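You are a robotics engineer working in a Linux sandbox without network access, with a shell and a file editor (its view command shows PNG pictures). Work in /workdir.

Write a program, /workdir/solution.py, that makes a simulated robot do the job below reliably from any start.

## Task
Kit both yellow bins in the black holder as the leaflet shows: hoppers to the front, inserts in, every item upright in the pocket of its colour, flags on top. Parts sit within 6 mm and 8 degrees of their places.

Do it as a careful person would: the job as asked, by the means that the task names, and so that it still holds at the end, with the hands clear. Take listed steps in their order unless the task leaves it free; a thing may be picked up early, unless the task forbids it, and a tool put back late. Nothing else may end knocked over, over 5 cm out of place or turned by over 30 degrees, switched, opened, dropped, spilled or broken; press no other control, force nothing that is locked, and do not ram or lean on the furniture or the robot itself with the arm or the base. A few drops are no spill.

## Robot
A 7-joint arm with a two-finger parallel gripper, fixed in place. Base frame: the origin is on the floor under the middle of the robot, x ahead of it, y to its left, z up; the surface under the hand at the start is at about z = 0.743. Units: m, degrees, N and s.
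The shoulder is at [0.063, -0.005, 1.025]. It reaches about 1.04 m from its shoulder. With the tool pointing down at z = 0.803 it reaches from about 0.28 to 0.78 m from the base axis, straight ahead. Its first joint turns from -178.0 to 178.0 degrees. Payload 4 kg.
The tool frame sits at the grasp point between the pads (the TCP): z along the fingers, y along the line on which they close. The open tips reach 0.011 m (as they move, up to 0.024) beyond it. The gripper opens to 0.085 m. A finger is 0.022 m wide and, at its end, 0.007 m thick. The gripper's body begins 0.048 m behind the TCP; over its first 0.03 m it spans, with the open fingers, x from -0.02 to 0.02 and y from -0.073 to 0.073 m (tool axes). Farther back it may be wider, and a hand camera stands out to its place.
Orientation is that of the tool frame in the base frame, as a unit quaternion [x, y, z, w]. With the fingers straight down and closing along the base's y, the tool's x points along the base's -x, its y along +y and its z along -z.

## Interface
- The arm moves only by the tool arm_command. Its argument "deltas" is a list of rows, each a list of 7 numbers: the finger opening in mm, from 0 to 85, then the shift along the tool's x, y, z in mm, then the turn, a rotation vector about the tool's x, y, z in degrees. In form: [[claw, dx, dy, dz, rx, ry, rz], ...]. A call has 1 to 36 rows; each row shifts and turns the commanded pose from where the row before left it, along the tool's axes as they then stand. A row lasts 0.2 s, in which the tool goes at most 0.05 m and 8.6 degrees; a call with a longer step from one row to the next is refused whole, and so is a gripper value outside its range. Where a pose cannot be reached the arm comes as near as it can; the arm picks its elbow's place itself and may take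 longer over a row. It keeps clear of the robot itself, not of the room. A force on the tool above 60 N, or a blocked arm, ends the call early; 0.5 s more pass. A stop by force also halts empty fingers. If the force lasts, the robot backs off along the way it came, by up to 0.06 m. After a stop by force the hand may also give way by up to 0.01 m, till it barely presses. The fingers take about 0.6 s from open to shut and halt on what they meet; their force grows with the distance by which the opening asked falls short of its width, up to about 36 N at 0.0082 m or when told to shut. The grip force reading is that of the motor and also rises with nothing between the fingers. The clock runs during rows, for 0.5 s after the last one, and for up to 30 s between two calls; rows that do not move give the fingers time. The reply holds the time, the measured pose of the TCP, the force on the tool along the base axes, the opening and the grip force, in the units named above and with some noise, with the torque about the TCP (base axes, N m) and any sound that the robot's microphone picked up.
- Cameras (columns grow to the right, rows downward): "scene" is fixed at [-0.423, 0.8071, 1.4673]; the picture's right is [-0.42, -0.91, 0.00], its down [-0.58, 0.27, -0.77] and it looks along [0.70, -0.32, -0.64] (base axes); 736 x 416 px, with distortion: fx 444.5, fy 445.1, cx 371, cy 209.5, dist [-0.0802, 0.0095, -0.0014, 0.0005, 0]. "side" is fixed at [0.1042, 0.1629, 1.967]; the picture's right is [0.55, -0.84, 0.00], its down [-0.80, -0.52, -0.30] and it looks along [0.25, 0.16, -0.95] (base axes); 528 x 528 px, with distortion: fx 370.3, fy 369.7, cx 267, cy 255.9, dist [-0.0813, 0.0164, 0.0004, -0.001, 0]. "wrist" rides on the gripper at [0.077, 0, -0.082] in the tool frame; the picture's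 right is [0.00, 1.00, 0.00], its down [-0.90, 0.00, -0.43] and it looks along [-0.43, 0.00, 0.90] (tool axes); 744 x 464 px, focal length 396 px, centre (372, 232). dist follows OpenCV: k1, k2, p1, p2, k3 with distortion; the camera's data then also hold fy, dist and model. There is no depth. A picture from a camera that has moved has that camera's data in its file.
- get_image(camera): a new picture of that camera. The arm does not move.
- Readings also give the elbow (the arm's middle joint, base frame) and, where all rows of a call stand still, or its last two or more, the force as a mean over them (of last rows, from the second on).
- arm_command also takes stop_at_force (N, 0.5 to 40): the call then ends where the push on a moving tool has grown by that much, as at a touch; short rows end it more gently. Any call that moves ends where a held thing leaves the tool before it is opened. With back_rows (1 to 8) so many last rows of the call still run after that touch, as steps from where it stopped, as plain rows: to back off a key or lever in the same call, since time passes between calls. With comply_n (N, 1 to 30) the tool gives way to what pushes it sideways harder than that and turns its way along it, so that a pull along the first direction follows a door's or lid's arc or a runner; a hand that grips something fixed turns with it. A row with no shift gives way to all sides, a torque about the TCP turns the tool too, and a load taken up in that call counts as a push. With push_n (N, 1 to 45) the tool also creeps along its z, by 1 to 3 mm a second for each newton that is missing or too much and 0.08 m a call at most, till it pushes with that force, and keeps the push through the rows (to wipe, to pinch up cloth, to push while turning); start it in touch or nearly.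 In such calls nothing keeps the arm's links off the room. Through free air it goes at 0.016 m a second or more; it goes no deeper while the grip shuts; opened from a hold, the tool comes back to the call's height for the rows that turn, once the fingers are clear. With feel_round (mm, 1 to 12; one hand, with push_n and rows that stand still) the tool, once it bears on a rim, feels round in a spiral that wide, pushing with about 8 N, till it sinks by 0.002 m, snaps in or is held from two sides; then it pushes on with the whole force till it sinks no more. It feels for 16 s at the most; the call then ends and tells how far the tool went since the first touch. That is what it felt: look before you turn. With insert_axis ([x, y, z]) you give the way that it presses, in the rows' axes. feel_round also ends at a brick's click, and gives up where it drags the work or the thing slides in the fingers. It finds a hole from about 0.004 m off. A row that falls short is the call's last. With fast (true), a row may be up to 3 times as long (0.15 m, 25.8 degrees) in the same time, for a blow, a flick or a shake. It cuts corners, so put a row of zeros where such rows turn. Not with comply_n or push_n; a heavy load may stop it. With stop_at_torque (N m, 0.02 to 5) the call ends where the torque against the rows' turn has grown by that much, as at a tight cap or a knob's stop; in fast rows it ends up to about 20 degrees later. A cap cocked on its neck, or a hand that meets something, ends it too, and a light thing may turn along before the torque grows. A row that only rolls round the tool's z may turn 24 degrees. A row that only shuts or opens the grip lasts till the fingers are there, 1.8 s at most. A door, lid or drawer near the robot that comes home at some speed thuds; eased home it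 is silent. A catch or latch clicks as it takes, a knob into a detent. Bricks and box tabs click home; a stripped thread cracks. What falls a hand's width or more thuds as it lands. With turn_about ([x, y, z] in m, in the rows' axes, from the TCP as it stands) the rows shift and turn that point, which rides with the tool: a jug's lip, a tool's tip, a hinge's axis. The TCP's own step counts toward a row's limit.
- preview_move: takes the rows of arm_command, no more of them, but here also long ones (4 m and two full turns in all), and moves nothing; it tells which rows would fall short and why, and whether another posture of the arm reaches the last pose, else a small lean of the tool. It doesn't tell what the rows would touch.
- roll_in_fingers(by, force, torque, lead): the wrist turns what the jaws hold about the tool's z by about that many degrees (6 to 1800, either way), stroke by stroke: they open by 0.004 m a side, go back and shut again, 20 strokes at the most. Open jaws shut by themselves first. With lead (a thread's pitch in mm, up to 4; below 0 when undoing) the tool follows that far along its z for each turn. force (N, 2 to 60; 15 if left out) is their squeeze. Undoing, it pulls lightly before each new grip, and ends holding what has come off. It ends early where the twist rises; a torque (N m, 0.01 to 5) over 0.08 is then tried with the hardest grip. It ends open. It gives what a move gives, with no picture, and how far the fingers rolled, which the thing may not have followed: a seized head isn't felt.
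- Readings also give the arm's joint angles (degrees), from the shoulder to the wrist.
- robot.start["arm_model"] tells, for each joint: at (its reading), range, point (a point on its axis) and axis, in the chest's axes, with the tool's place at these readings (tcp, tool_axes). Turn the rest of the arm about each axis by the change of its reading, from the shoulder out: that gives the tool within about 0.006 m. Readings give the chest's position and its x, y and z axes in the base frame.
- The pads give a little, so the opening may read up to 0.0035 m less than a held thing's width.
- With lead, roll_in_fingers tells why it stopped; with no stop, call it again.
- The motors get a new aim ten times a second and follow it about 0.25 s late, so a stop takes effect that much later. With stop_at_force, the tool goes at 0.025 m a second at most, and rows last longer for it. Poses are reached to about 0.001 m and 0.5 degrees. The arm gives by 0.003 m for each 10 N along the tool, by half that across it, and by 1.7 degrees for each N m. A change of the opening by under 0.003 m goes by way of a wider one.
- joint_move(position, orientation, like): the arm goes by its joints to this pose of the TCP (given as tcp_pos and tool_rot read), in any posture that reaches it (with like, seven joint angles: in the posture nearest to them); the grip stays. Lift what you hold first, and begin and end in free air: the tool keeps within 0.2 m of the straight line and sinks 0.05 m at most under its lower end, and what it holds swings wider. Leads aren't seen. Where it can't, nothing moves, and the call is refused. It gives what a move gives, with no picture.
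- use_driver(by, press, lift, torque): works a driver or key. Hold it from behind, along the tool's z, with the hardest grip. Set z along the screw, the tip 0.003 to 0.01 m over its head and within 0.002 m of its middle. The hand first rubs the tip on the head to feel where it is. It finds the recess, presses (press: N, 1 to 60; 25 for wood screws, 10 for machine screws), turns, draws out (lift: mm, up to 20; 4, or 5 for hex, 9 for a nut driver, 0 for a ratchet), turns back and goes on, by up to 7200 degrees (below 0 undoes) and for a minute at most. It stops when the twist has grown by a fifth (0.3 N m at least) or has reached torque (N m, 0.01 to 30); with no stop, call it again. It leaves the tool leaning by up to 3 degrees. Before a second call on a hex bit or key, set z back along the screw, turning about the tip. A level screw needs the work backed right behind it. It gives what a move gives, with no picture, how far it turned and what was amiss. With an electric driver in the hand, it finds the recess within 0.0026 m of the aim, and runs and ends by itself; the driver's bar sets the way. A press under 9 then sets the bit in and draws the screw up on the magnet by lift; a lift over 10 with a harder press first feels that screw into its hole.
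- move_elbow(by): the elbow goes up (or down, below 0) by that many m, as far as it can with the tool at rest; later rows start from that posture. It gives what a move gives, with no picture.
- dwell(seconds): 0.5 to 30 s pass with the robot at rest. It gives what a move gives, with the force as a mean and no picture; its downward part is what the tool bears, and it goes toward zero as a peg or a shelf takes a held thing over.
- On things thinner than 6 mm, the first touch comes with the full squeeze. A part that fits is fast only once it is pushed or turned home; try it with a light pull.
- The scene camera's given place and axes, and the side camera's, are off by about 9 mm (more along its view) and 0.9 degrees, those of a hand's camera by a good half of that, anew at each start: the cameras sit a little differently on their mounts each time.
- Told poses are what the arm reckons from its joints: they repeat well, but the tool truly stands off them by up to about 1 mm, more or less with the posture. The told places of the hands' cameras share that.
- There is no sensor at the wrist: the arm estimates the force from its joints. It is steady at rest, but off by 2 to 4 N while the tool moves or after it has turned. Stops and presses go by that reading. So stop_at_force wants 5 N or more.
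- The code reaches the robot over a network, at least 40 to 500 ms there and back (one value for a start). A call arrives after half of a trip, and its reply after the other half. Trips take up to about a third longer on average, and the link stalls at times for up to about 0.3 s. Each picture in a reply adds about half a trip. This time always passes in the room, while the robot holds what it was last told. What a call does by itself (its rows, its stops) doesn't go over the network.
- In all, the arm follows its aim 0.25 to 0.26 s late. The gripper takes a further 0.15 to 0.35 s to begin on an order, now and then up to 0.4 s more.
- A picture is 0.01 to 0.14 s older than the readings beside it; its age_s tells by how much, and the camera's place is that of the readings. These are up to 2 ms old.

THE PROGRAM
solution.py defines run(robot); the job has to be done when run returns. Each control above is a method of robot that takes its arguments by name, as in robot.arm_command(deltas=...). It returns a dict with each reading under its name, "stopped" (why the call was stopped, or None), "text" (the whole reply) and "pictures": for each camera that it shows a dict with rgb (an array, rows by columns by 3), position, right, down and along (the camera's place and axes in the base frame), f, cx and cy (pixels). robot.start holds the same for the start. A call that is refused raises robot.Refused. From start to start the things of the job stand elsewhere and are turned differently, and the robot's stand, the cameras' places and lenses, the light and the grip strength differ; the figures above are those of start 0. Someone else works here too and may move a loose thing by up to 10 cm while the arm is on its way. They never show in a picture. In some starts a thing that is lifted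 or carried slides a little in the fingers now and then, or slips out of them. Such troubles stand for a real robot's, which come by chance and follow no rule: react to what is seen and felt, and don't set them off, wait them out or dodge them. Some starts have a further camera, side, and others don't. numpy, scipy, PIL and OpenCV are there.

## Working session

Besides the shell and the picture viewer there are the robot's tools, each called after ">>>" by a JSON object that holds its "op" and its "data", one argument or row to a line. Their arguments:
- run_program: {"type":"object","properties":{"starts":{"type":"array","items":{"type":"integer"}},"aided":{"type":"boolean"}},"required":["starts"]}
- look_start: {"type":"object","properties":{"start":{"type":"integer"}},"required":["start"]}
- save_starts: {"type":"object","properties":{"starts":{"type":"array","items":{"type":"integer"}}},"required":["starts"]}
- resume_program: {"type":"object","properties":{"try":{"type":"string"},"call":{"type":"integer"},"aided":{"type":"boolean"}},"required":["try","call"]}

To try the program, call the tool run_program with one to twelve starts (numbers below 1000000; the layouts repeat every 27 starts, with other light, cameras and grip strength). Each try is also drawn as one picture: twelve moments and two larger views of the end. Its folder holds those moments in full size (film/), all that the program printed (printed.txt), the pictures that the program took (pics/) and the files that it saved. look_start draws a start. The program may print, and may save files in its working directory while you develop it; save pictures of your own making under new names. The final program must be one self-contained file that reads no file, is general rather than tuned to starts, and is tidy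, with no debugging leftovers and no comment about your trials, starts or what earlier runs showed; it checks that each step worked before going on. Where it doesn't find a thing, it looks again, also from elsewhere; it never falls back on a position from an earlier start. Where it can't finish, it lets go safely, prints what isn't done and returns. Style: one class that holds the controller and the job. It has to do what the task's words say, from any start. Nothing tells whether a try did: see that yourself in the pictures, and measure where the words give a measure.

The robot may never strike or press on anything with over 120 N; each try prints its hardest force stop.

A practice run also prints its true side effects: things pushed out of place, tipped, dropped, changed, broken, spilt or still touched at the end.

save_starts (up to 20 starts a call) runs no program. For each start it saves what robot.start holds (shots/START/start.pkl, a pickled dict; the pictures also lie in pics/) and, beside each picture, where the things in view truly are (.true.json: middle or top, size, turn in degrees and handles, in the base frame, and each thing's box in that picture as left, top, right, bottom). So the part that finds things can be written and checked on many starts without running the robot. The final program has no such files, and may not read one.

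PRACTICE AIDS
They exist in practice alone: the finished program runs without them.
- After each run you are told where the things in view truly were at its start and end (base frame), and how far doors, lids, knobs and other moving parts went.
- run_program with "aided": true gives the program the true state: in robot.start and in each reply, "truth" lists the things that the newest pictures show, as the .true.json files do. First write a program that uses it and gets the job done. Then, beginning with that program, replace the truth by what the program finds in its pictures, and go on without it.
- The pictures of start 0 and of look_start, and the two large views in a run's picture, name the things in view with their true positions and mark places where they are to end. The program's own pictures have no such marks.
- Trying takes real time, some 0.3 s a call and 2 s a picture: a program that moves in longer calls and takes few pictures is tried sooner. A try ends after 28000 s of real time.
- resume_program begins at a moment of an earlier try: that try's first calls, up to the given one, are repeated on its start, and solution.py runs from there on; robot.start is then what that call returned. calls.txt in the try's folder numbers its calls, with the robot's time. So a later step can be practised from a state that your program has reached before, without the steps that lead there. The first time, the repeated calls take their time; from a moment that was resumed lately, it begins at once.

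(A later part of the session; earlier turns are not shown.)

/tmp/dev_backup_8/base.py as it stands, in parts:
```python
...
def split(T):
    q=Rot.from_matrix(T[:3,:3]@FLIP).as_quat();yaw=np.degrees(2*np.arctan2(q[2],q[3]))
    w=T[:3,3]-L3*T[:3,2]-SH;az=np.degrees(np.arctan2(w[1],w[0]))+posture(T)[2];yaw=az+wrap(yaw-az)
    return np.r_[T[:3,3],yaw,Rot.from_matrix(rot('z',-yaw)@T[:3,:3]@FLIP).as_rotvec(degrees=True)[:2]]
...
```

```bash
cd /workdir/dev && cat t49.py; python3 t49.py 043_start13{2,3,4,5,6,7,8,9}; ls -la m.png
```

```text
import sys,glob,os,cv2,numpy as np
T=[]
for run in sys.argv[1:]:
    F=sorted(glob.glob(f'../runs/{run}/pics/*wrist.png'),key=lambda x:int(os.path.basename(x).split('_')[0]))
    im=cv2.imread(F[-2])[60:400,140:610].copy();cv2.putText(im,run,(2,16),0,.55,(0,0,255),2);T.append(im)
while len(T)%4: T.append(0*T[0])
cv2.imwrite('m.png',np.vstack([np.hstack(T[i:i+4]) for i in range(0,len(T),4)]))
-rw-r--r-- 1 agent agent 2111188 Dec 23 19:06 m.png
```

View /workdir/dev/m.png

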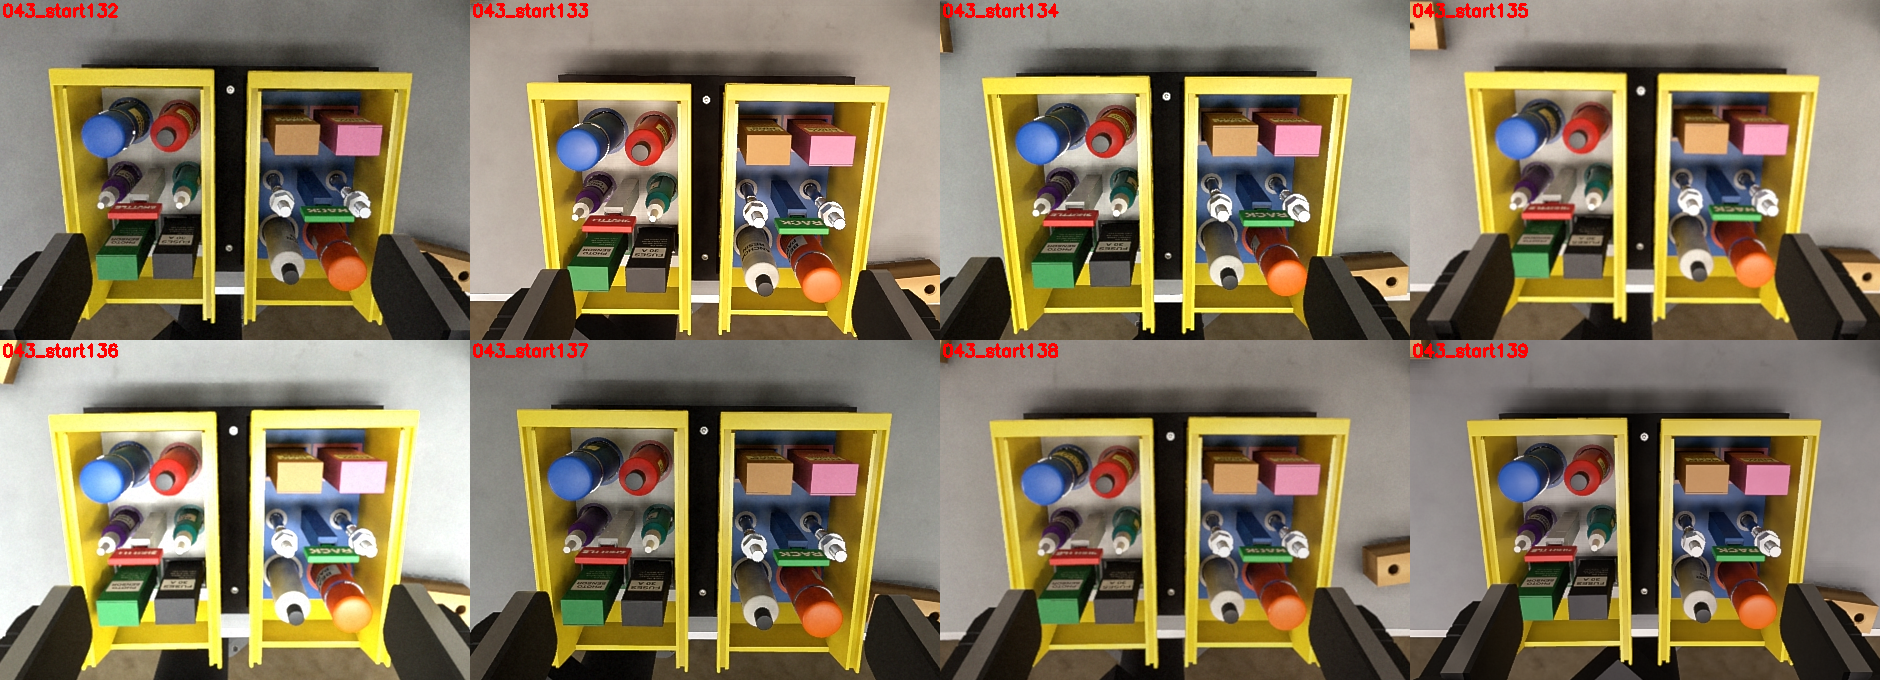

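>>> {"op": "run_program", "data": {
  "starts": [140,141,142,143,144,145,146,147]
}}

```text
start 140: the program ran to its end; ended at 983 s after 411 calls; force stops 0; side effects: none; picture: runs/044_start140/film.png
truly, at the start (base frame, m): pocket insert middle [0.296, 0.481, 0.802], turned 45.0 degrees; kit bin middle [0.08, 0.606, 0.803], turned 149.0 degrees; chain spray can middle [0.321, 0.308, 0.804], turned -95.0 degrees; grease cartridge middle [0.576, 0.028, 0.806], turned 161.0 degrees; threadlocker bottle middle [0.689, -0.069, 0.801], turned -46.0 degrees; oil bottle middle [0.176, 0.321, 0.801], turned -44.0 degrees; sensor carton middle [0.642, -0.039, 0.799], turned -44.0 degrees; fuse carton middle [0.174, 0.395, 0.799], turned -26.0 degrees; kit flag middle [0.415, 0.507, 0.767], turned -42.0 degrees; pocket insert middle [0.77, -0.009, 0.802], turned 49.0 degrees; kit bin middle [0.948, -0.13, 0.803], turned -46.0 degrees; safety pin carton middle [0.72, -0.107, 0.799], turned -128.0 degrees; shim carton middle [0.252, 0.339, 0.799], turned -59.0 degrees; floor anchor middle [0.549, -0.048, 0.811], turned -52.0 degrees; floor anchor middle [0.587, -0.094, 0.811], turned -49.0 degrees; resin cartridge middle [0.216, 0.272, 0.806], turned -146.0 degrees
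truly, at the end (base frame, m): pocket insert middle [0.419, 0.264, 0.812], turned -45.0 degrees; kit bin middle [0.413, 0.254, 0.809], turned 136.0 degrees; chain spray can middle [0.445, 0.331, 0.818], turned 87.0 degrees; grease cartridge middle [0.485, 0.292, 0.82], turned 156.0 degrees; threadlocker bottle middle [0.393, 0.29, 0.815], turned -54.0 degrees; oil bottle middle [0.446, 0.239, 0.815], turned -159.0 degrees; sensor carton middle [0.352, 0.236, 0.813], turned -45.0 degrees; fuse carton middle [0.393, 0.199, 0.813], turned 135.0 degrees; kit flag middle [0.418, 0.264, 0.88], turned 135.0 degrees; pocket insert middle [0.543, 0.141, 0.812], turned -45.0 degrees; kit bin middle [0.536, 0.133, 0.809], turned 135.0 degrees; safety pin carton middle [0.569, 0.209, 0.813], turned 136.0 degrees; shim carton middle [0.609, 0.169, 0.813], turned 136.0 degrees; floor anchor middle [0.57, 0.116, 0.819], turned -93.0 degrees; floor anchor middle [0.516, 0.167, 0.819], turned -90.0 degrees; resin cartridge middle [0.477, 0.115, 0.82], turned 105.0 degrees
brown carton: slipped out of the fingers
Both kits are complete.

start 141: the program ran to its end; ended at 1055 s after 439 calls; force stops 0; side effects: none; picture: runs/044_start141/film.png
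truly, at the start (base frame, m): pocket insert middle [0.202, 0.644, 0.802], turned 45.0 degrees; kit bin middle [0.052, 0.835, 0.803], turned 118.0 degrees; chain spray can middle [0.184, 0.498, 0.804], turned -178.0 degrees; grease cartridge middle [0.275, 0.262, 0.806], turned 142.0 degrees; threadlocker bottle middle [0.552, 0.025, 0.801], turned -71.0 degrees; oil bottle middle [0.103, 0.501, 0.801], turned -53.0 degrees; sensor carton middle [0.582, 0.135, 0.799], turned -51.0 degrees; fuse carton middle [0.341, 0.767, 0.799], turned -65.0 degrees; kit flag middle [0.315, 0.682, 0.767], turned -46.0 degrees; pocket insert middle [0.644, 0.203, 0.802], turned 45.0 degrees; kit bin middle [0.811, 0.047, 0.803], turned -30.0 degrees; safety pin carton middle [0.597, 0.07, 0.799], turned 35.0 degrees; shim carton middle [0.119, 0.565, 0.799], turned -22.0 degrees; floor anchor middle [0.49, 0.143, 0.811], turned -60.0 degrees; floor anchor middle [0.521, 0.091, 0.811], turned -57.0 degrees; resin cartridge middle [0.381, 0.623, 0.806], turned 92.0 degrees
truly, at the end (base frame, m): pocket insert middle [0.316, 0.439, 0.812], turned -45.0 degrees; kit bin middle [0.308, 0.43, 0.809], turned 135.0 degrees; chain spray can middle [0.342, 0.505, 0.818], turned -113.0 degrees; grease cartridge middle [0.383, 0.465, 0.82], turned -160.0 degrees; threadlocker bottle middle [0.29, 0.465, 0.815], turned 65.0 degrees; oil bottle middle [0.342, 0.413, 0.815], turned -7.0 degrees; sensor carton middle [0.249, 0.412, 0.813], turned 135.0 degrees; fuse carton middle [0.289, 0.371, 0.813], turned 135.0 degrees; kit flag middle [0.316, 0.439, 0.88], turned -45.0 degrees; pocket insert middle [0.438, 0.316, 0.812], turned -45.0 degrees; kit bin middle [0.429, 0.308, 0.809],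 turned 135.0 degrees; safety pin carton middle [0.464, 0.384, 0.813], turned -44.0 degrees; shim carton middle [0.504, 0.344, 0.813], turned 136.0 degrees; floor anchor middle [0.411, 0.342, 0.819], turned -123.0 degrees; floor anchor middle [0.464, 0.291, 0.819], turned -108.0 degrees; resin cartridge middle [0.372, 0.289, 0.82], turned -13.0 degrees
yellow bin: slipped out of the fingers
Both kits are complete.

start 142: the program ran to its end; ended at 1003 s after 426 calls; force stops 0; side effects: none; picture: runs/044_start142/film.png
truly, at the start (base frame, m): pocket insert middle [0.278, 0.566, 0.802], turned 47.0 degrees; kit bin middle [0.075, 0.724, 0.803], turned -54.0 degrees; chain spray can middle [0.465, 0.498, 0.804], turned 5.0 degrees; grease cartridge middle [0.577, 0.127, 0.806], turned 30.0 degrees; threadlocker bottle middle [0.673, 0.031, 0.801], turned -47.0 degrees; oil bottle middle [0.182, 0.403, 0.801], turned -17.0 degrees; sensor carton middle [0.629, 0.064, 0.799], turned 56.0 degrees; fuse carton middle [0.073, 0.521, 0.799], turned -124.0 degrees; kit flag middle [0.426, 0.619, 0.767], turned -74.0 degrees; pocket insert middle [0.719, 0.146, 0.802], turned 50.0 degrees; kit bin middle [0.892, -0.01, 0.803], turned 150.0 degrees; safety pin carton middle [0.714, 0.337, 0.799], turned 3.0 degrees; shim carton middle [0.11, 0.453, 0.799], turned 39.0 degrees; floor anchor middle [0.517, 0.078, 0.811], turned -54.0 degrees; floor anchor middle [0.553, 0.03, 0.811], turned -51.0 degrees; resin cartridge middle [0.212, 0.317, 0.806], turned 62.0 degrees
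truly, at the end (base frame, m): pocket insert middle [0.387, 0.368, 0.812], turned -45.0 degrees; kit bin middle [0.379, 0.359, 0.809], turned 135.0 degrees; chain spray can middle [0.413, 0.433, 0.818], turned 102.0 degrees; grease cartridge middle [0.453, 0.395, 0.82], turned -2.0 degrees; threadlocker bottle middle [0.361, 0.393, 0.815], turned 91.0 degrees; oil bottle middle [0.413, 0.341, 0.815], turned -139.0 degrees; sensor carton middle [0.319, 0.34, 0.813], turned 135.0 degrees; fuse carton middle [0.36, 0.3, 0.813], turned 135.0 degrees; kit flag middle [0.387, 0.367, 0.88], turned -45.0 degrees; pocket insert middle [0.509, 0.245, 0.812], turned -45.0 degrees; kit bin middle [0.5, 0.237, 0.809], turned 135.0 degrees; safety pin carton middle [0.536, 0.311, 0.813], turned -45.0 degrees; shim carton middle [0.575, 0.271, 0.813], turned -45.0 degrees; floor anchor middle [0.483, 0.271, 0.819], turned -108.0 degrees; floor anchor middle [0.534, 0.219, 0.819], turned -101.0 degrees; resin cartridge middle [0.442, 0.218, 0.82], turned -12.0 degrees
white insert: slipped out of the fingers
Both kits are complete.

start 143: the program ran to its end; ended at 917 s after 411 calls; force stops 0; side effects: none; picture: runs/044_start143/film.png
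truly, at the start (base frame, m): pocket insert middle [0.165, 0.548, 0.802], turned 52.0 degrees; kit bin middle [-0.031, 0.711, 0.803], turned 112.0 degrees; chain spray can middle [0.034, 0.488, 0.804], turned -152.0 degrees; grease cartridge middle [0.513, 0.125, 0.806], turned 19.0 degrees; threadlocker bottle middle [0.577, 0.037, 0.801], turned -59.0 degrees; oil bottle middle [0.054, 0.428, 0.801], turned -24.0 degrees; sensor carton middle [0.59, 0.312, 0.799], turned 19.0 degrees; fuse carton middle [0.342, 0.731, 0.799], turned -54.0 degrees; kit flag middle [0.333, 0.566, 0.767], turned -54.0 degrees; pocket insert middle [0.644, 0.139, 0.802], turned 43.0 degrees; kit bin middle [0.791, -0.033, 0.803], turned 124.0 degrees; safety pin carton middle [0.576, -0.08, 0.799], turned -42.0 degrees; shim carton middle [0.448, 0.55, 0.799], turned 85.0 degrees; floor anchor middle [0.459, 0.047, 0.811], turned -46.0 degrees; floor anchor middle [0.501, 0.005, 0.811], turned -43.0 degrees; resin cartridge middle [0.223, 0.243, 0.806], turned 160.0 degrees
truly, at the end (base frame, m): pocket insert middle [0.314, 0.367, 0.812], turned -45.0 degrees; kit bin middle [0.307, 0.36, 0.809], turned 135.0 degrees; chain spray can middle [0.339, 0.434, 0.818], turned -100.0 degrees; grease cartridge middle [0.379, 0.394, 0.82], turned 153.0 degrees; threadlocker bottle middle [0.287, 0.393, 0.815], turned 72.0 degrees; oil bottle middle [0.339, 0.341, 0.815], turned 37.0 degrees; sensor carton middle [0.247, 0.34, 0.813], turned 135.0 degrees; fuse carton middle [0.287, 0.301, 0.813], turned -45.0 degrees; kit flag middle [0.314, 0.367, 0.88], turned -45.0 degrees; pocket insert middle [0.436, 0.247, 0.812], turned -45.0 degrees; kit bin middle [0.429, 0.239, 0.809],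 turned 135.0 degrees; safety pin carton middle [0.463, 0.312, 0.813], turned -45.0 degrees; shim carton middle [0.503, 0.272, 0.813], turned -45.0 degrees; floor anchor middle [0.409, 0.273, 0.819], turned -91.0 degrees; floor anchor middle [0.462, 0.22, 0.819], turned -81.0 degrees; resin cartridge middle [0.369, 0.22, 0.82], turned 41.0 degrees
Both kits are complete.

start 144: the program ran to its end; ended at 854 s after 395 calls; force stops 0; side effects: none; picture: runs/044_start144/film.png
truly, at the start (base frame, m): pocket insert middle [0.497, 0.249, 0.802], turned 4.0 degrees; kit bin middle [0.411, 0.517, 0.803], turned 89.0 degrees; chain spray can middle [0.78, 0.268, 0.804], turned 105.0 degrees; grease cartridge middle [0.618, -0.08, 0.806], turned 15.0 degrees; threadlocker bottle middle [0.294, -0.295, 0.801], turned -93.0 degrees; oil bottle middle [0.367, 0.162, 0.801], turned -72.0 degrees; sensor carton middle [0.592, -0.267, 0.799], turned -79.0 degrees; fuse carton middle [0.389, 0.225, 0.799], turned -73.0 degrees; kit flag middle [0.663, 0.137, 0.767], turned -67.0 degrees; pocket insert middle [0.491, -0.348, 0.802], turned 4.0 degrees; kit bin middle [0.43, -0.599, 0.803], turned -109.0 degrees; safety pin carton middle [0.366, -0.423, 0.799], turned -76.0 degrees; shim carton middle [0.303, 0.391, 0.799], turned -144.0 degrees; floor anchor middle [0.359, -0.295, 0.811], turned -90.0 degrees; floor anchor middle [0.36, -0.355, 0.811], turned -87.0 degrees; resin cartridge middle [0.308, 0.142, 0.806], turned -40.0 degrees
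truly, at the end (base frame, m): pocket insert middle [0.435, 0.033, 0.812], turned -89.0 degrees; kit bin middle [0.423, 0.035, 0.809], turned 90.0 degrees; chain spray can middle [0.5, 0.061, 0.818], turned 173.0 degrees; grease cartridge middle [0.502, 0.006, 0.82], turned 118.0 degrees; threadlocker bottle middle [0.435, 0.07, 0.815], turned 47.0 degrees; oil bottle middle [0.436, -0.004, 0.815], turned 136.0 degrees; sensor carton middle [0.37, 0.059, 0.813], turned 91.0 degrees; fuse carton middle [0.37, 0.005, 0.813], turned -89.0 degrees; kit flag middle [0.435, 0.033, 0.88], turned 90.0 degrees; pocket insert middle [0.438, -0.137, 0.812], turned -89.0 degrees; kit bin middle [0.425, -0.137, 0.809], turned 90.0 degrees; safety pin carton middle [0.505, -0.109, 0.813], turned -90.0 degrees; shim carton middle [0.505, -0.165, 0.813], turned 91.0 degrees; floor anchor middle [0.438, -0.1, 0.819], turned -137.0 degrees; floor anchor middle [0.439, -0.175, 0.819], turned -133.0 degrees; resin cartridge middle [0.373, -0.109, 0.82], turned 141.0 degrees
Both kits are complete.

start 145: the program ran to its end; ended at 899 s after 426 calls; force stops 0; side effects: none; picture: runs/044_start145/film.png
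truly, at the start (base frame, m): pocket insert middle [0.528, 0.236, 0.802], turned -4.0 degrees; kit bin middle [0.46, 0.439, 0.803], turned 86.0 degrees; chain spray can middle [0.327, -0.104, 0.804], turned -91.0 degrees; grease cartridge middle [0.446, -0.313, 0.806], turned 46.0 degrees; threadlocker bottle middle [0.383, -0.459, 0.801], turned -84.0 degrees; oil bottle middle [0.356, 0.116, 0.801], turned -96.0 degrees; sensor carton middle [0.445, -0.387, 0.799], turned -65.0 degrees; fuse carton middle [0.424, 0.247, 0.799], turned -45.0 degrees; kit flag middle [0.645, 0.112, 0.767], turned -97.0 degrees; pocket insert middle [0.556, -0.408, 0.802], turned -5.0 degrees; kit bin middle [0.556, -0.656, 0.803], turned -73.0 degrees; safety pin carton middle [0.369, -0.553, 0.799], turned -103.0 degrees; shim carton middle [0.392, 0.311, 0.799], turned 126.0 degrees; floor anchor middle [0.356, -0.329, 0.811], turned -71.0 degrees; floor anchor middle [0.377, -0.386, 0.811], turned -68.0 degrees; resin cartridge middle [0.422, 0.127, 0.806], turned -92.0 degrees
truly, at the end (base frame, m): pocket insert middle [0.483, -0.015, 0.812], turned -90.0 degrees; kit bin middle [0.472, -0.014, 0.809], turned 90.0 degrees; chain spray can middle [0.548, 0.013, 0.818], turned -14.0 degrees; grease cartridge middle [0.549, -0.044, 0.82], turned 13.0 degrees; threadlocker bottle middle [0.483, 0.022, 0.815], turned 65.0 degrees; oil bottle middle [0.482, -0.052, 0.815], turned 172.0 degrees; sensor carton middle [0.416, 0.013, 0.813], turned 90.0 degrees; fuse carton middle [0.416, -0.044, 0.813], turned -90.0 degrees; kit flag middle [0.483, -0.014, 0.88], turned 90.0 degrees; pocket insert middle [0.48, -0.185, 0.812], turned -90.0 degrees; kit bin middle [0.47, -0.185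, 0.809], turned 90.0 degrees; safety pin carton middle [0.545, -0.157, 0.813], turned -90.0 degrees; shim carton middle [0.546, -0.213, 0.813], turned -90.0 degrees; floor anchor middle [0.48, -0.221, 0.819], turned -108.0 degrees; floor anchor middle [0.48, -0.148, 0.819], turned -116.0 degrees; resin cartridge middle [0.414, -0.157, 0.82], turned 162.0 degrees
blue insert: not where it was
Both kits are complete.

start 146: the program ran to its end; ended at 862 s after 409 calls; force stops 0; side effects: none; picture: runs/044_start146/film.png
truly, at the start (base frame, m): pocket insert middle [0.303, 0.501, 0.802], turned 48.0 degrees; kit bin middle [0.116, 0.611, 0.803], turned 130.0 degrees; chain spray can middle [0.58, 0.586, 0.804], turned -87.0 degrees; grease cartridge middle [0.513, 0.022, 0.806], turned 160.0 degrees; threadlocker bottle middle [0.68, -0.111, 0.801], turned -29.0 degrees; oil bottle middle [0.275, 0.381, 0.801], turned -78.0 degrees; sensor carton middle [0.688, 0.027, 0.799], turned -20.0 degrees; fuse carton middle [0.349, 0.698, 0.799], turned -55.0 degrees; kit flag middle [0.497, 0.526, 0.767], turned -35.0 degrees; pocket insert middle [0.774, 0.082, 0.802], turned 47.0 degrees; kit bin middle [1.002, -0.054, 0.803], turned 120.0 degrees; safety pin carton middle [0.761, -0.105, 0.799], turned -65.0 degrees; shim carton middle [0.564, 0.472, 0.799], turned 84.0 degrees; floor anchor middle [0.616, -0.009, 0.811], turned -47.0 degrees; floor anchor middle [0.658, -0.052, 0.811], turned -44.0 degrees; resin cartridge middle [0.199, 0.412, 0.806], turned 74.0 degrees
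truly, at the end (base frame, m): pocket insert middle [0.461, 0.3, 0.812], turned -46.0 degrees; kit bin middle [0.453, 0.29, 0.809], turned 135.0 degrees; chain spray can middle [0.49, 0.366, 0.818], turned 5.0 degrees; grease cartridge middle [0.529, 0.326, 0.82], turned -169.0 degrees; threadlocker bottle middle [0.436, 0.327, 0.815], turned -54.0 degrees; oil bottle middle [0.488, 0.274, 0.815], turned 179.0 degrees; sensor carton middle [0.396, 0.274, 0.813], turned -46.0 degrees; fuse carton middle [0.435, 0.234, 0.813], turned 134.0 degrees; kit flag middle [0.461, 0.3, 0.88], turned -46.0 degrees; pocket insert middle [0.583, 0.176, 0.812], turned -45.0 degrees; kit bin middle [0.574, 0.168, 0.809], turned 135.0 degrees; safety pin carton middle [0.612, 0.243, 0.813], turned -46.0 degrees; shim carton middle [0.651, 0.203, 0.813], turned -45.0 degrees; floor anchor middle [0.558, 0.203, 0.819], turned -92.0 degrees; floor anchor middle [0.61, 0.15, 0.819], turned -88.0 degrees; resin cartridge middle [0.517, 0.151, 0.82], turned -42.0 degrees
Both kits are complete.

start 147: the program ran to its end; ended at 943 s after 434 calls; force stops 0; side effects: none; picture: runs/044_start147/film.png
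truly, at the start (base frame, m): pocket insert middle [0.294, 0.549, 0.802], turned 45.0 degrees; kit bin middle [0.136, 0.672, 0.803], turned 136.0 degrees; chain spray can middle [0.29, 0.353, 0.804], turned -31.0 degrees; grease cartridge middle [0.615, 0.085, 0.806], turned -62.0 degrees; threadlocker bottle middle [0.649, -0.091, 0.801], turned -38.0 degrees; oil bottle middle [0.231, 0.428, 0.801], turned -72.0 degrees; sensor carton middle [0.669, 0.013, 0.799], turned -43.0 degrees; fuse carton middle [0.359, 0.698, 0.799], turned -32.0 degrees; kit flag middle [0.45, 0.561, 0.767], turned -78.0 degrees; pocket insert middle [0.738, 0.099, 0.802], turned 47.0 degrees; kit bin middle [0.922, -0.064, 0.803], turned -57.0 degrees; safety pin carton middle [0.71, -0.039, 0.799], turned -60.0 degrees; shim carton middle [0.18, 0.454, 0.799], turned -141.0 degrees; floor anchor middle [0.575, 0.023, 0.811], turned -67.0 degrees; floor anchor middle [0.6, -0.032, 0.811], turned -64.0 degrees; resin cartridge middle [0.218, 0.295, 0.806], turned -166.0 degrees
truly, at the end (base frame, m): pocket insert middle [0.424, 0.334, 0.812], turned -45.0 degrees; kit bin middle [0.415, 0.325, 0.809], turned 135.0 degrees; chain spray can middle [0.451, 0.401, 0.818], turned -30.0 degrees; grease cartridge middle [0.49, 0.362, 0.82], turned -110.0 degrees; threadlocker bottle middle [0.398, 0.361, 0.815], turned 110.0 degrees; oil bottle middle [0.45, 0.308, 0.815], turned 139.0 degrees; sensor carton middle [0.358, 0.308, 0.813], turned 135.0 degrees; fuse carton middle [0.396, 0.268, 0.813], turned -45.0 degrees; kit flag middle [0.424, 0.334, 0.88], turned 135.0 degrees; pocket insert middle [0.545, 0.211, 0.812], turned -45.0 degrees; kit bin middle [0.536, 0.202, 0.809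], turned 135.0 degrees; safety pin carton middle [0.573, 0.277, 0.813], turned -45.0 degrees; shim carton middle [0.612, 0.238, 0.813], turned 134.0 degrees; floor anchor middle [0.571, 0.185, 0.819], turned -119.0 degrees; floor anchor middle [0.52, 0.237, 0.819], turned -99.0 degrees; resin cartridge middle [0.479, 0.185, 0.82], turned 101.0 degrees
black carton: slipped out of the fingers
orange can: slipped out of the fingers
Both kits are complete.
```

```bash
cd /workdir/dev && python3 t49.py 044_start14{0,1,2,3,4,5,6,7}; ls ../runs/044_start147
```

```text
final build v1 at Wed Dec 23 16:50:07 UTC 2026, starts 116+
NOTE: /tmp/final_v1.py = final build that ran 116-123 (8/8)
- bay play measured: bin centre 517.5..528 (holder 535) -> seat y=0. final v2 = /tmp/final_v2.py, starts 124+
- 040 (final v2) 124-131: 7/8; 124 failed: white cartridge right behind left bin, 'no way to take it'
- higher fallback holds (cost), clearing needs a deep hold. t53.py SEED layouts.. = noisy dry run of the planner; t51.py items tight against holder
calls.txt
film
film.png
pics
printed.txt
solution.py
```

View /workdir/dev/m.png

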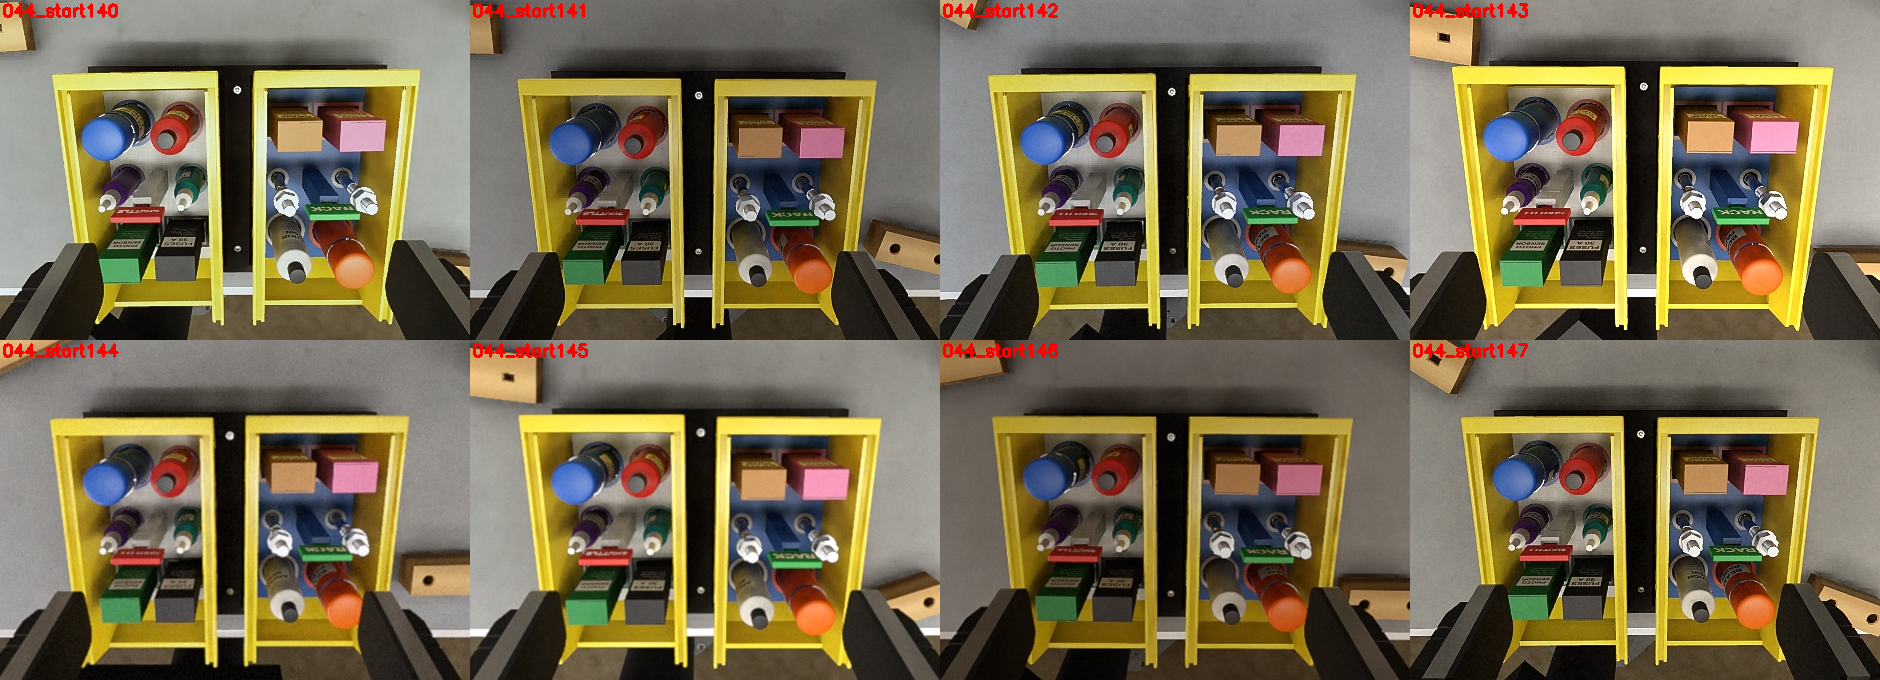

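View /workdir/runs/044_start147/film.png

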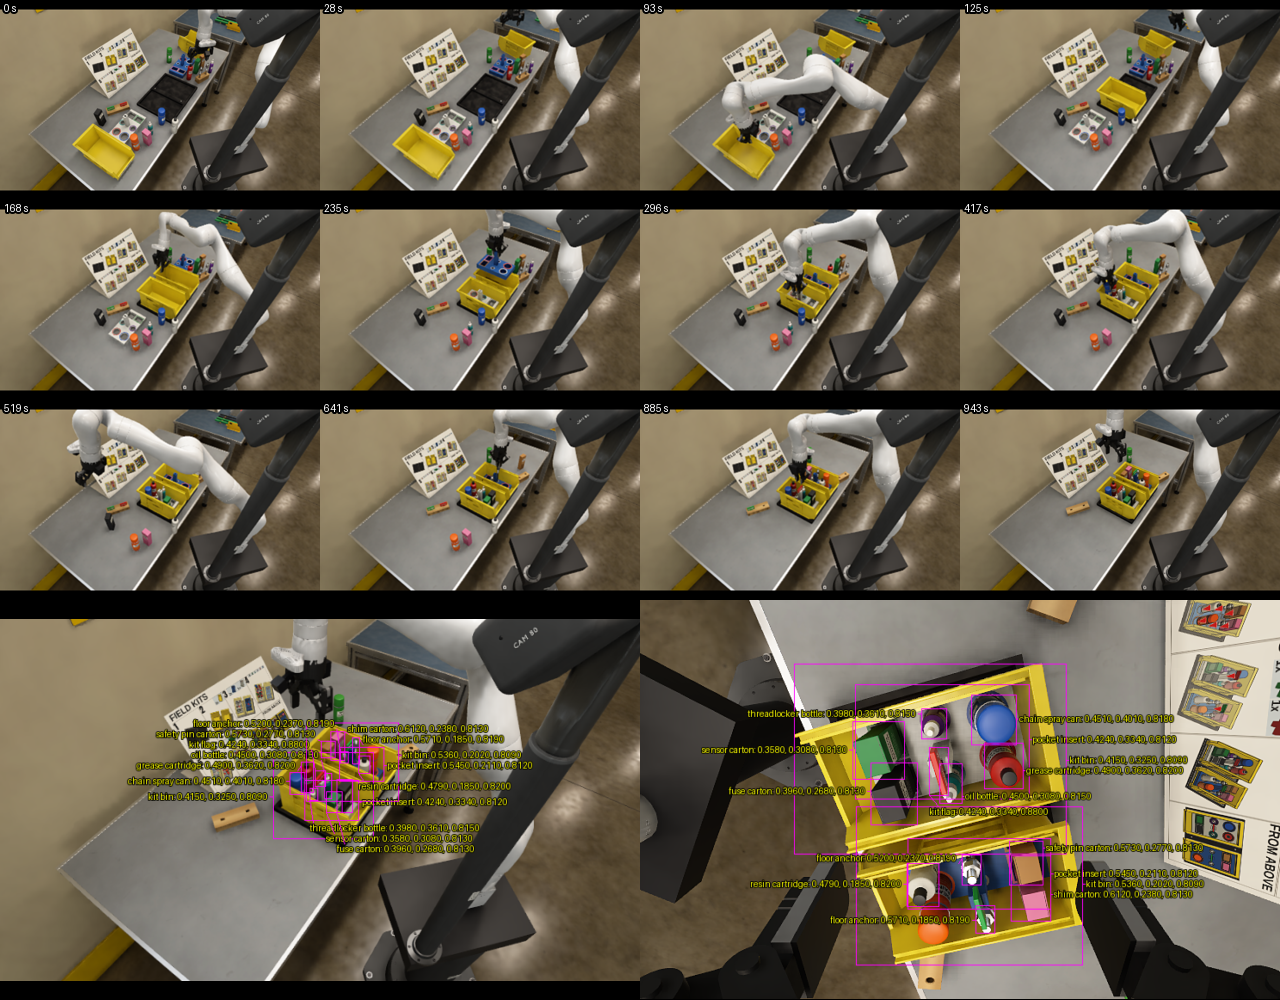

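```bash
cd /workdir/dev && cat > t56.py <<'E'
import numpy as np
# order: insertL binL can cart purple teal green black flag insertR binR brown pink anchor anchor white ; x y (mm) yaw
D={132:"353 402 -45,344 395 135,380 468,420 429,327 427,380 376,287 373 135,327 335 -45,353 402 -45,473 279 -45,466 272 135,500 344 -44,540 304 135,448 304,499 252,407 252",
133:"386 297 -46,379 288 135,413 363,453 323,361 323,412 271,318 271 -46,358 230 135,386 297 -46,507 175 -45,501 167 135,533 242 135,574 201 -45,534 148,482 201,440 148",
134:"320 439 -45,311 430 135,348 505,388 466,295 465,347 412,254 411 135,294 373 -45,320 439 -45,441 316 -46,432 308 135,470 382 135,509 343 -46,416 343,467 290,375 290",
135:"352 402 -45,344 394 135,379 467,419 428,326 427,379 374,286 375 -45,324 336 135,352 401 -45,473 280 -45,465 272 135,501 345 135,540 306 135,500 253,447 306,406 253",
136:"483 -13 -90,471 -14 90,548 16,549 -40,482 24,483 -49,416 15 90,417 -41 90,483 -12 90,484 -186 -90,473 -187 90,549 -159 -91,549 -215 90,483 -223,484 -149,418 -158",
137:"423 262 -45,415 254 135,449 329,489 289,396 289,449 237,355 236 -46,396 196 135,422 263 -46,544 140 -45,535 132 135,571 207 -45,610 167 -45,569 114,517 166,477 114",
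138:"352 404 -44,343 396 135,378 471,419 432,326 430,379 379,287 377 135,326 338 136,353 404 -44,475 283 -45,466 274 135,504 350 -46,543 309 135,450 310,501 257,409 257",
139:"283 405 -44,274 396 136,310 472,350 434,257 431,310 379,217 379 135,257 340 -44,283 406 -44,404 283 -45,395 274 135,432 351 -45,471 311 135,378 310,431 257,338 257",
140:"419 264 -45,413 254 136,445 331,485 292,393 290,446 239,352 236 -45,393 199 135,418 264 135,543 141 -45,536 133 135,569 209 136,609 169 136,570 116,516 167,477 115",
141:"316 439 -45,308 430 135,342 505,383 465,290 465,342 413,249 412 135,289 371 135,316 439 -45,438 316 -45,429 308 135,464 384 -44,504 344 136,411 342,464 291,372 289",
142:"387 368 -45,379 359 135,413 433,453 395,361 393,413 341,319 340 135,360 300 135,387 367 -45,509 245 -45,500 237 135,536 311 -45,575 271 -45,483 271,534 219,442 218",
143:"314 367 -45,307 360 135,339 434,379 394,287 393,339 341,247 340 135,287 301 -45,314 367 -45,436 247 -45,429 239 135,463 312 -45,503 272 -45,409 273,462 220,369 220",
144:"435 33 -89,423 35 90,500 61,502 6,435 70,436 -4,370 59 91,370 5 -89,435 33 90,438 -137 -89,425 -137 90,505 -109 -90,505 -165 91,438 -100,439 -175,373 -109",
145:"483 -15 -90,472 -14 90,548 13,549 -44,483 22,482 -52,416 13 90,416 -44 -90,483 -14 90,480 -185 -90,470 -185 90,545 -157 -90,546 -213 -90,480 -221,480 -148,414 -157",
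146:"461 300 -46,453 290 135,490 366,529 326,436 327,488 274,396 274 -46,435 234 134,461 300 -46,583 176 -45,574 168 135,612 243 -46,651 203 -45,558 203,610 150,517 151",
147:"424 334 -45,415 325 135,451 401,490 362,398 361,450 308,358 308 135,396 268 -45,424 334 135,545 211 -45,536 202 135,573 277 -45,612 238 134,571 185,520 237,479 185"}
seat={2:(0,-28,66),3:(0,28,66),4:(0,-37,0),5:(0,37,0),6:(0,-28,-66),7:(0,28,-66),8:(0,0,0),11:(9,-28,66),12:(9,28,66),13:(9,37,0),14:(9,37,0),15:(9,-28,-66)}
def loc(p,o,yaw):
    a=np.radians(yaw);d=np.subtract(p[:2],o[:2]);return np.array([d@(np.cos(a),np.sin(a)),d@(-np.sin(a),np.cos(a))])
for n,s in D.items():
    T=[list(map(float,t.split())) for t in s.split(',')];e=[];y=[]
    for i,(p,x,yy) in seat.items():
        l=loc(T[i],T[p],T[p][2])
        if i in(13,14): l[0]=abs(l[0])
        e.append(np.hypot(*(l-(x,yy))))
        if len(T[i])>2: y.append(abs((T[i][2]-T[p][2]+90)%180-90))
    ins=[np.hypot(*(loc(T[i],T[i+1],T[i+1][2]+180)-(0,11.5))) for i in(0,9)]
    y+=[abs((T[i][2]-T[i+1][2])%360-180) for i in (0,9)]
    print(n,'items %.1f'%max(e),'inserts %.1f'%max(ins),'bin pair',(loc(T[10],T[1],T[10][2]+180)-(172,0)).round(1),'yaw',max(y))
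E
python3 t56.py; md5sum ../solution.py ../runs/043_start132/solution.py ../runs/044_start147/solution.py; grep -c slipped ../runs/04[34]_*/printed.txt | grep -v ':0'; grep -n "#" ../solution.py | cut -c1-150
```

```text
132 items 2.2 inserts 1.6 bin pair [ 1.2 -0.7] yaw 1.0
133 items 1.2 inserts 2.1 bin pair [-0.2  0.7] yaw 1.0
134 items 1.7 inserts 1.2 bin pair [-0.2 -0.7] yaw 1.0
135 items 2.0 inserts 0.2 bin pair [-0.2 -0.7] yaw 0.0
136 items 1.4 inserts 1.1 bin pair [1. 2.] yaw 1.0
137 items 1.8 inserts 0.9 bin pair [-0.9 -1.4] yaw 1.0
138 items 2.2 inserts 1.2 bin pair [1.2 0.7] yaw 1.0
139 items 2.0 inserts 1.2 bin pair [-0.2 -0.7] yaw 1.0
140 items 1.8 inserts 2.6 bin pair [0.5 1.4] yaw 1.0
141 items 1.8 inserts 0.9 bin pair [-0.2 -0.7] yaw 1.0
142 items 1.9 inserts 0.9 bin pair [-0.2 -0.7] yaw 0.0
143 items 1.9 inserts 1.6 bin pair [-0.2  0.7] yaw 0.0
144 items 1.9 inserts 2.1 bin pair [0. 2.] yaw 1.0
145 items 1.4 inserts 1.5 bin pair [-1. -2.] yaw 0.0
146 items 2.2 inserts 1.9 bin pair [-0.2 -0.7] yaw 1.0
147 items 1.2 inserts 1.2 bin pair [ 0.5 -1.4] yaw 1.0
cede60af898f3deb78bd25798e3e2c76  ../solution.py
cede60af898f3deb78bd25798e3e2c76  ../runs/043_start132/solution.py
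cede60af898f3deb78bd25798e3e2c76  ../runs/044_start147/solution.py
../runs/043_start132/printed.txt:2
../runs/043_start135/printed.txt:3
../runs/044_start140/printed.txt:1
../runs/044_start141/printed.txt:1
../runs/044_start142/printed.txt:1
../runs/044_start147/printed.txt:2
18:# The leaflet. For each kit: its bay's x, its insert, its flag and its items with their pockets.
34:# How things are held: the length of pad in use, and the places (x, y, the tips' height, yaw, width).
35:# An item's higher places are for where the knuckles have to stay above a bin's rim.
48:# A bin that is out of reach otherwise is taken with the fingers leaning across its wall; it tips as they shut.
50:# The same for things that have fallen over. The pads then reach past the thing's axis by one of the depths.
60:# Where to set a thing down, try after try: this far beside its place, along the pads and across them.
63:# Hue, its tolerance, least and greatest saturation.
71:# Points on a can's silver ring and bottom, and on a carton's white labels.
77:# Rounds of places to look at, in the holder's frame: x, y, and the tool's yaw and tilt.
87:# The arm and the hand.
98:# How far a fit may shift and turn a thing.
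103:# From where the fits of a held thing start.
105:# Shares of a thing's outline that the pictures bear out.
371:    # ---------------------------------------------------------------- reach and room
431:    # ---------------------------------------------------------------- moving
480:    # ---------------------------------------------------------------- pictures
695:    # ---------------------------------------------------------------- finding things
826:    # ---------------------------------------------------------------- looking around
965:    # ---------------------------------------------------------------- planning
1115:    # ---------------------------------------------------------------- handling
```

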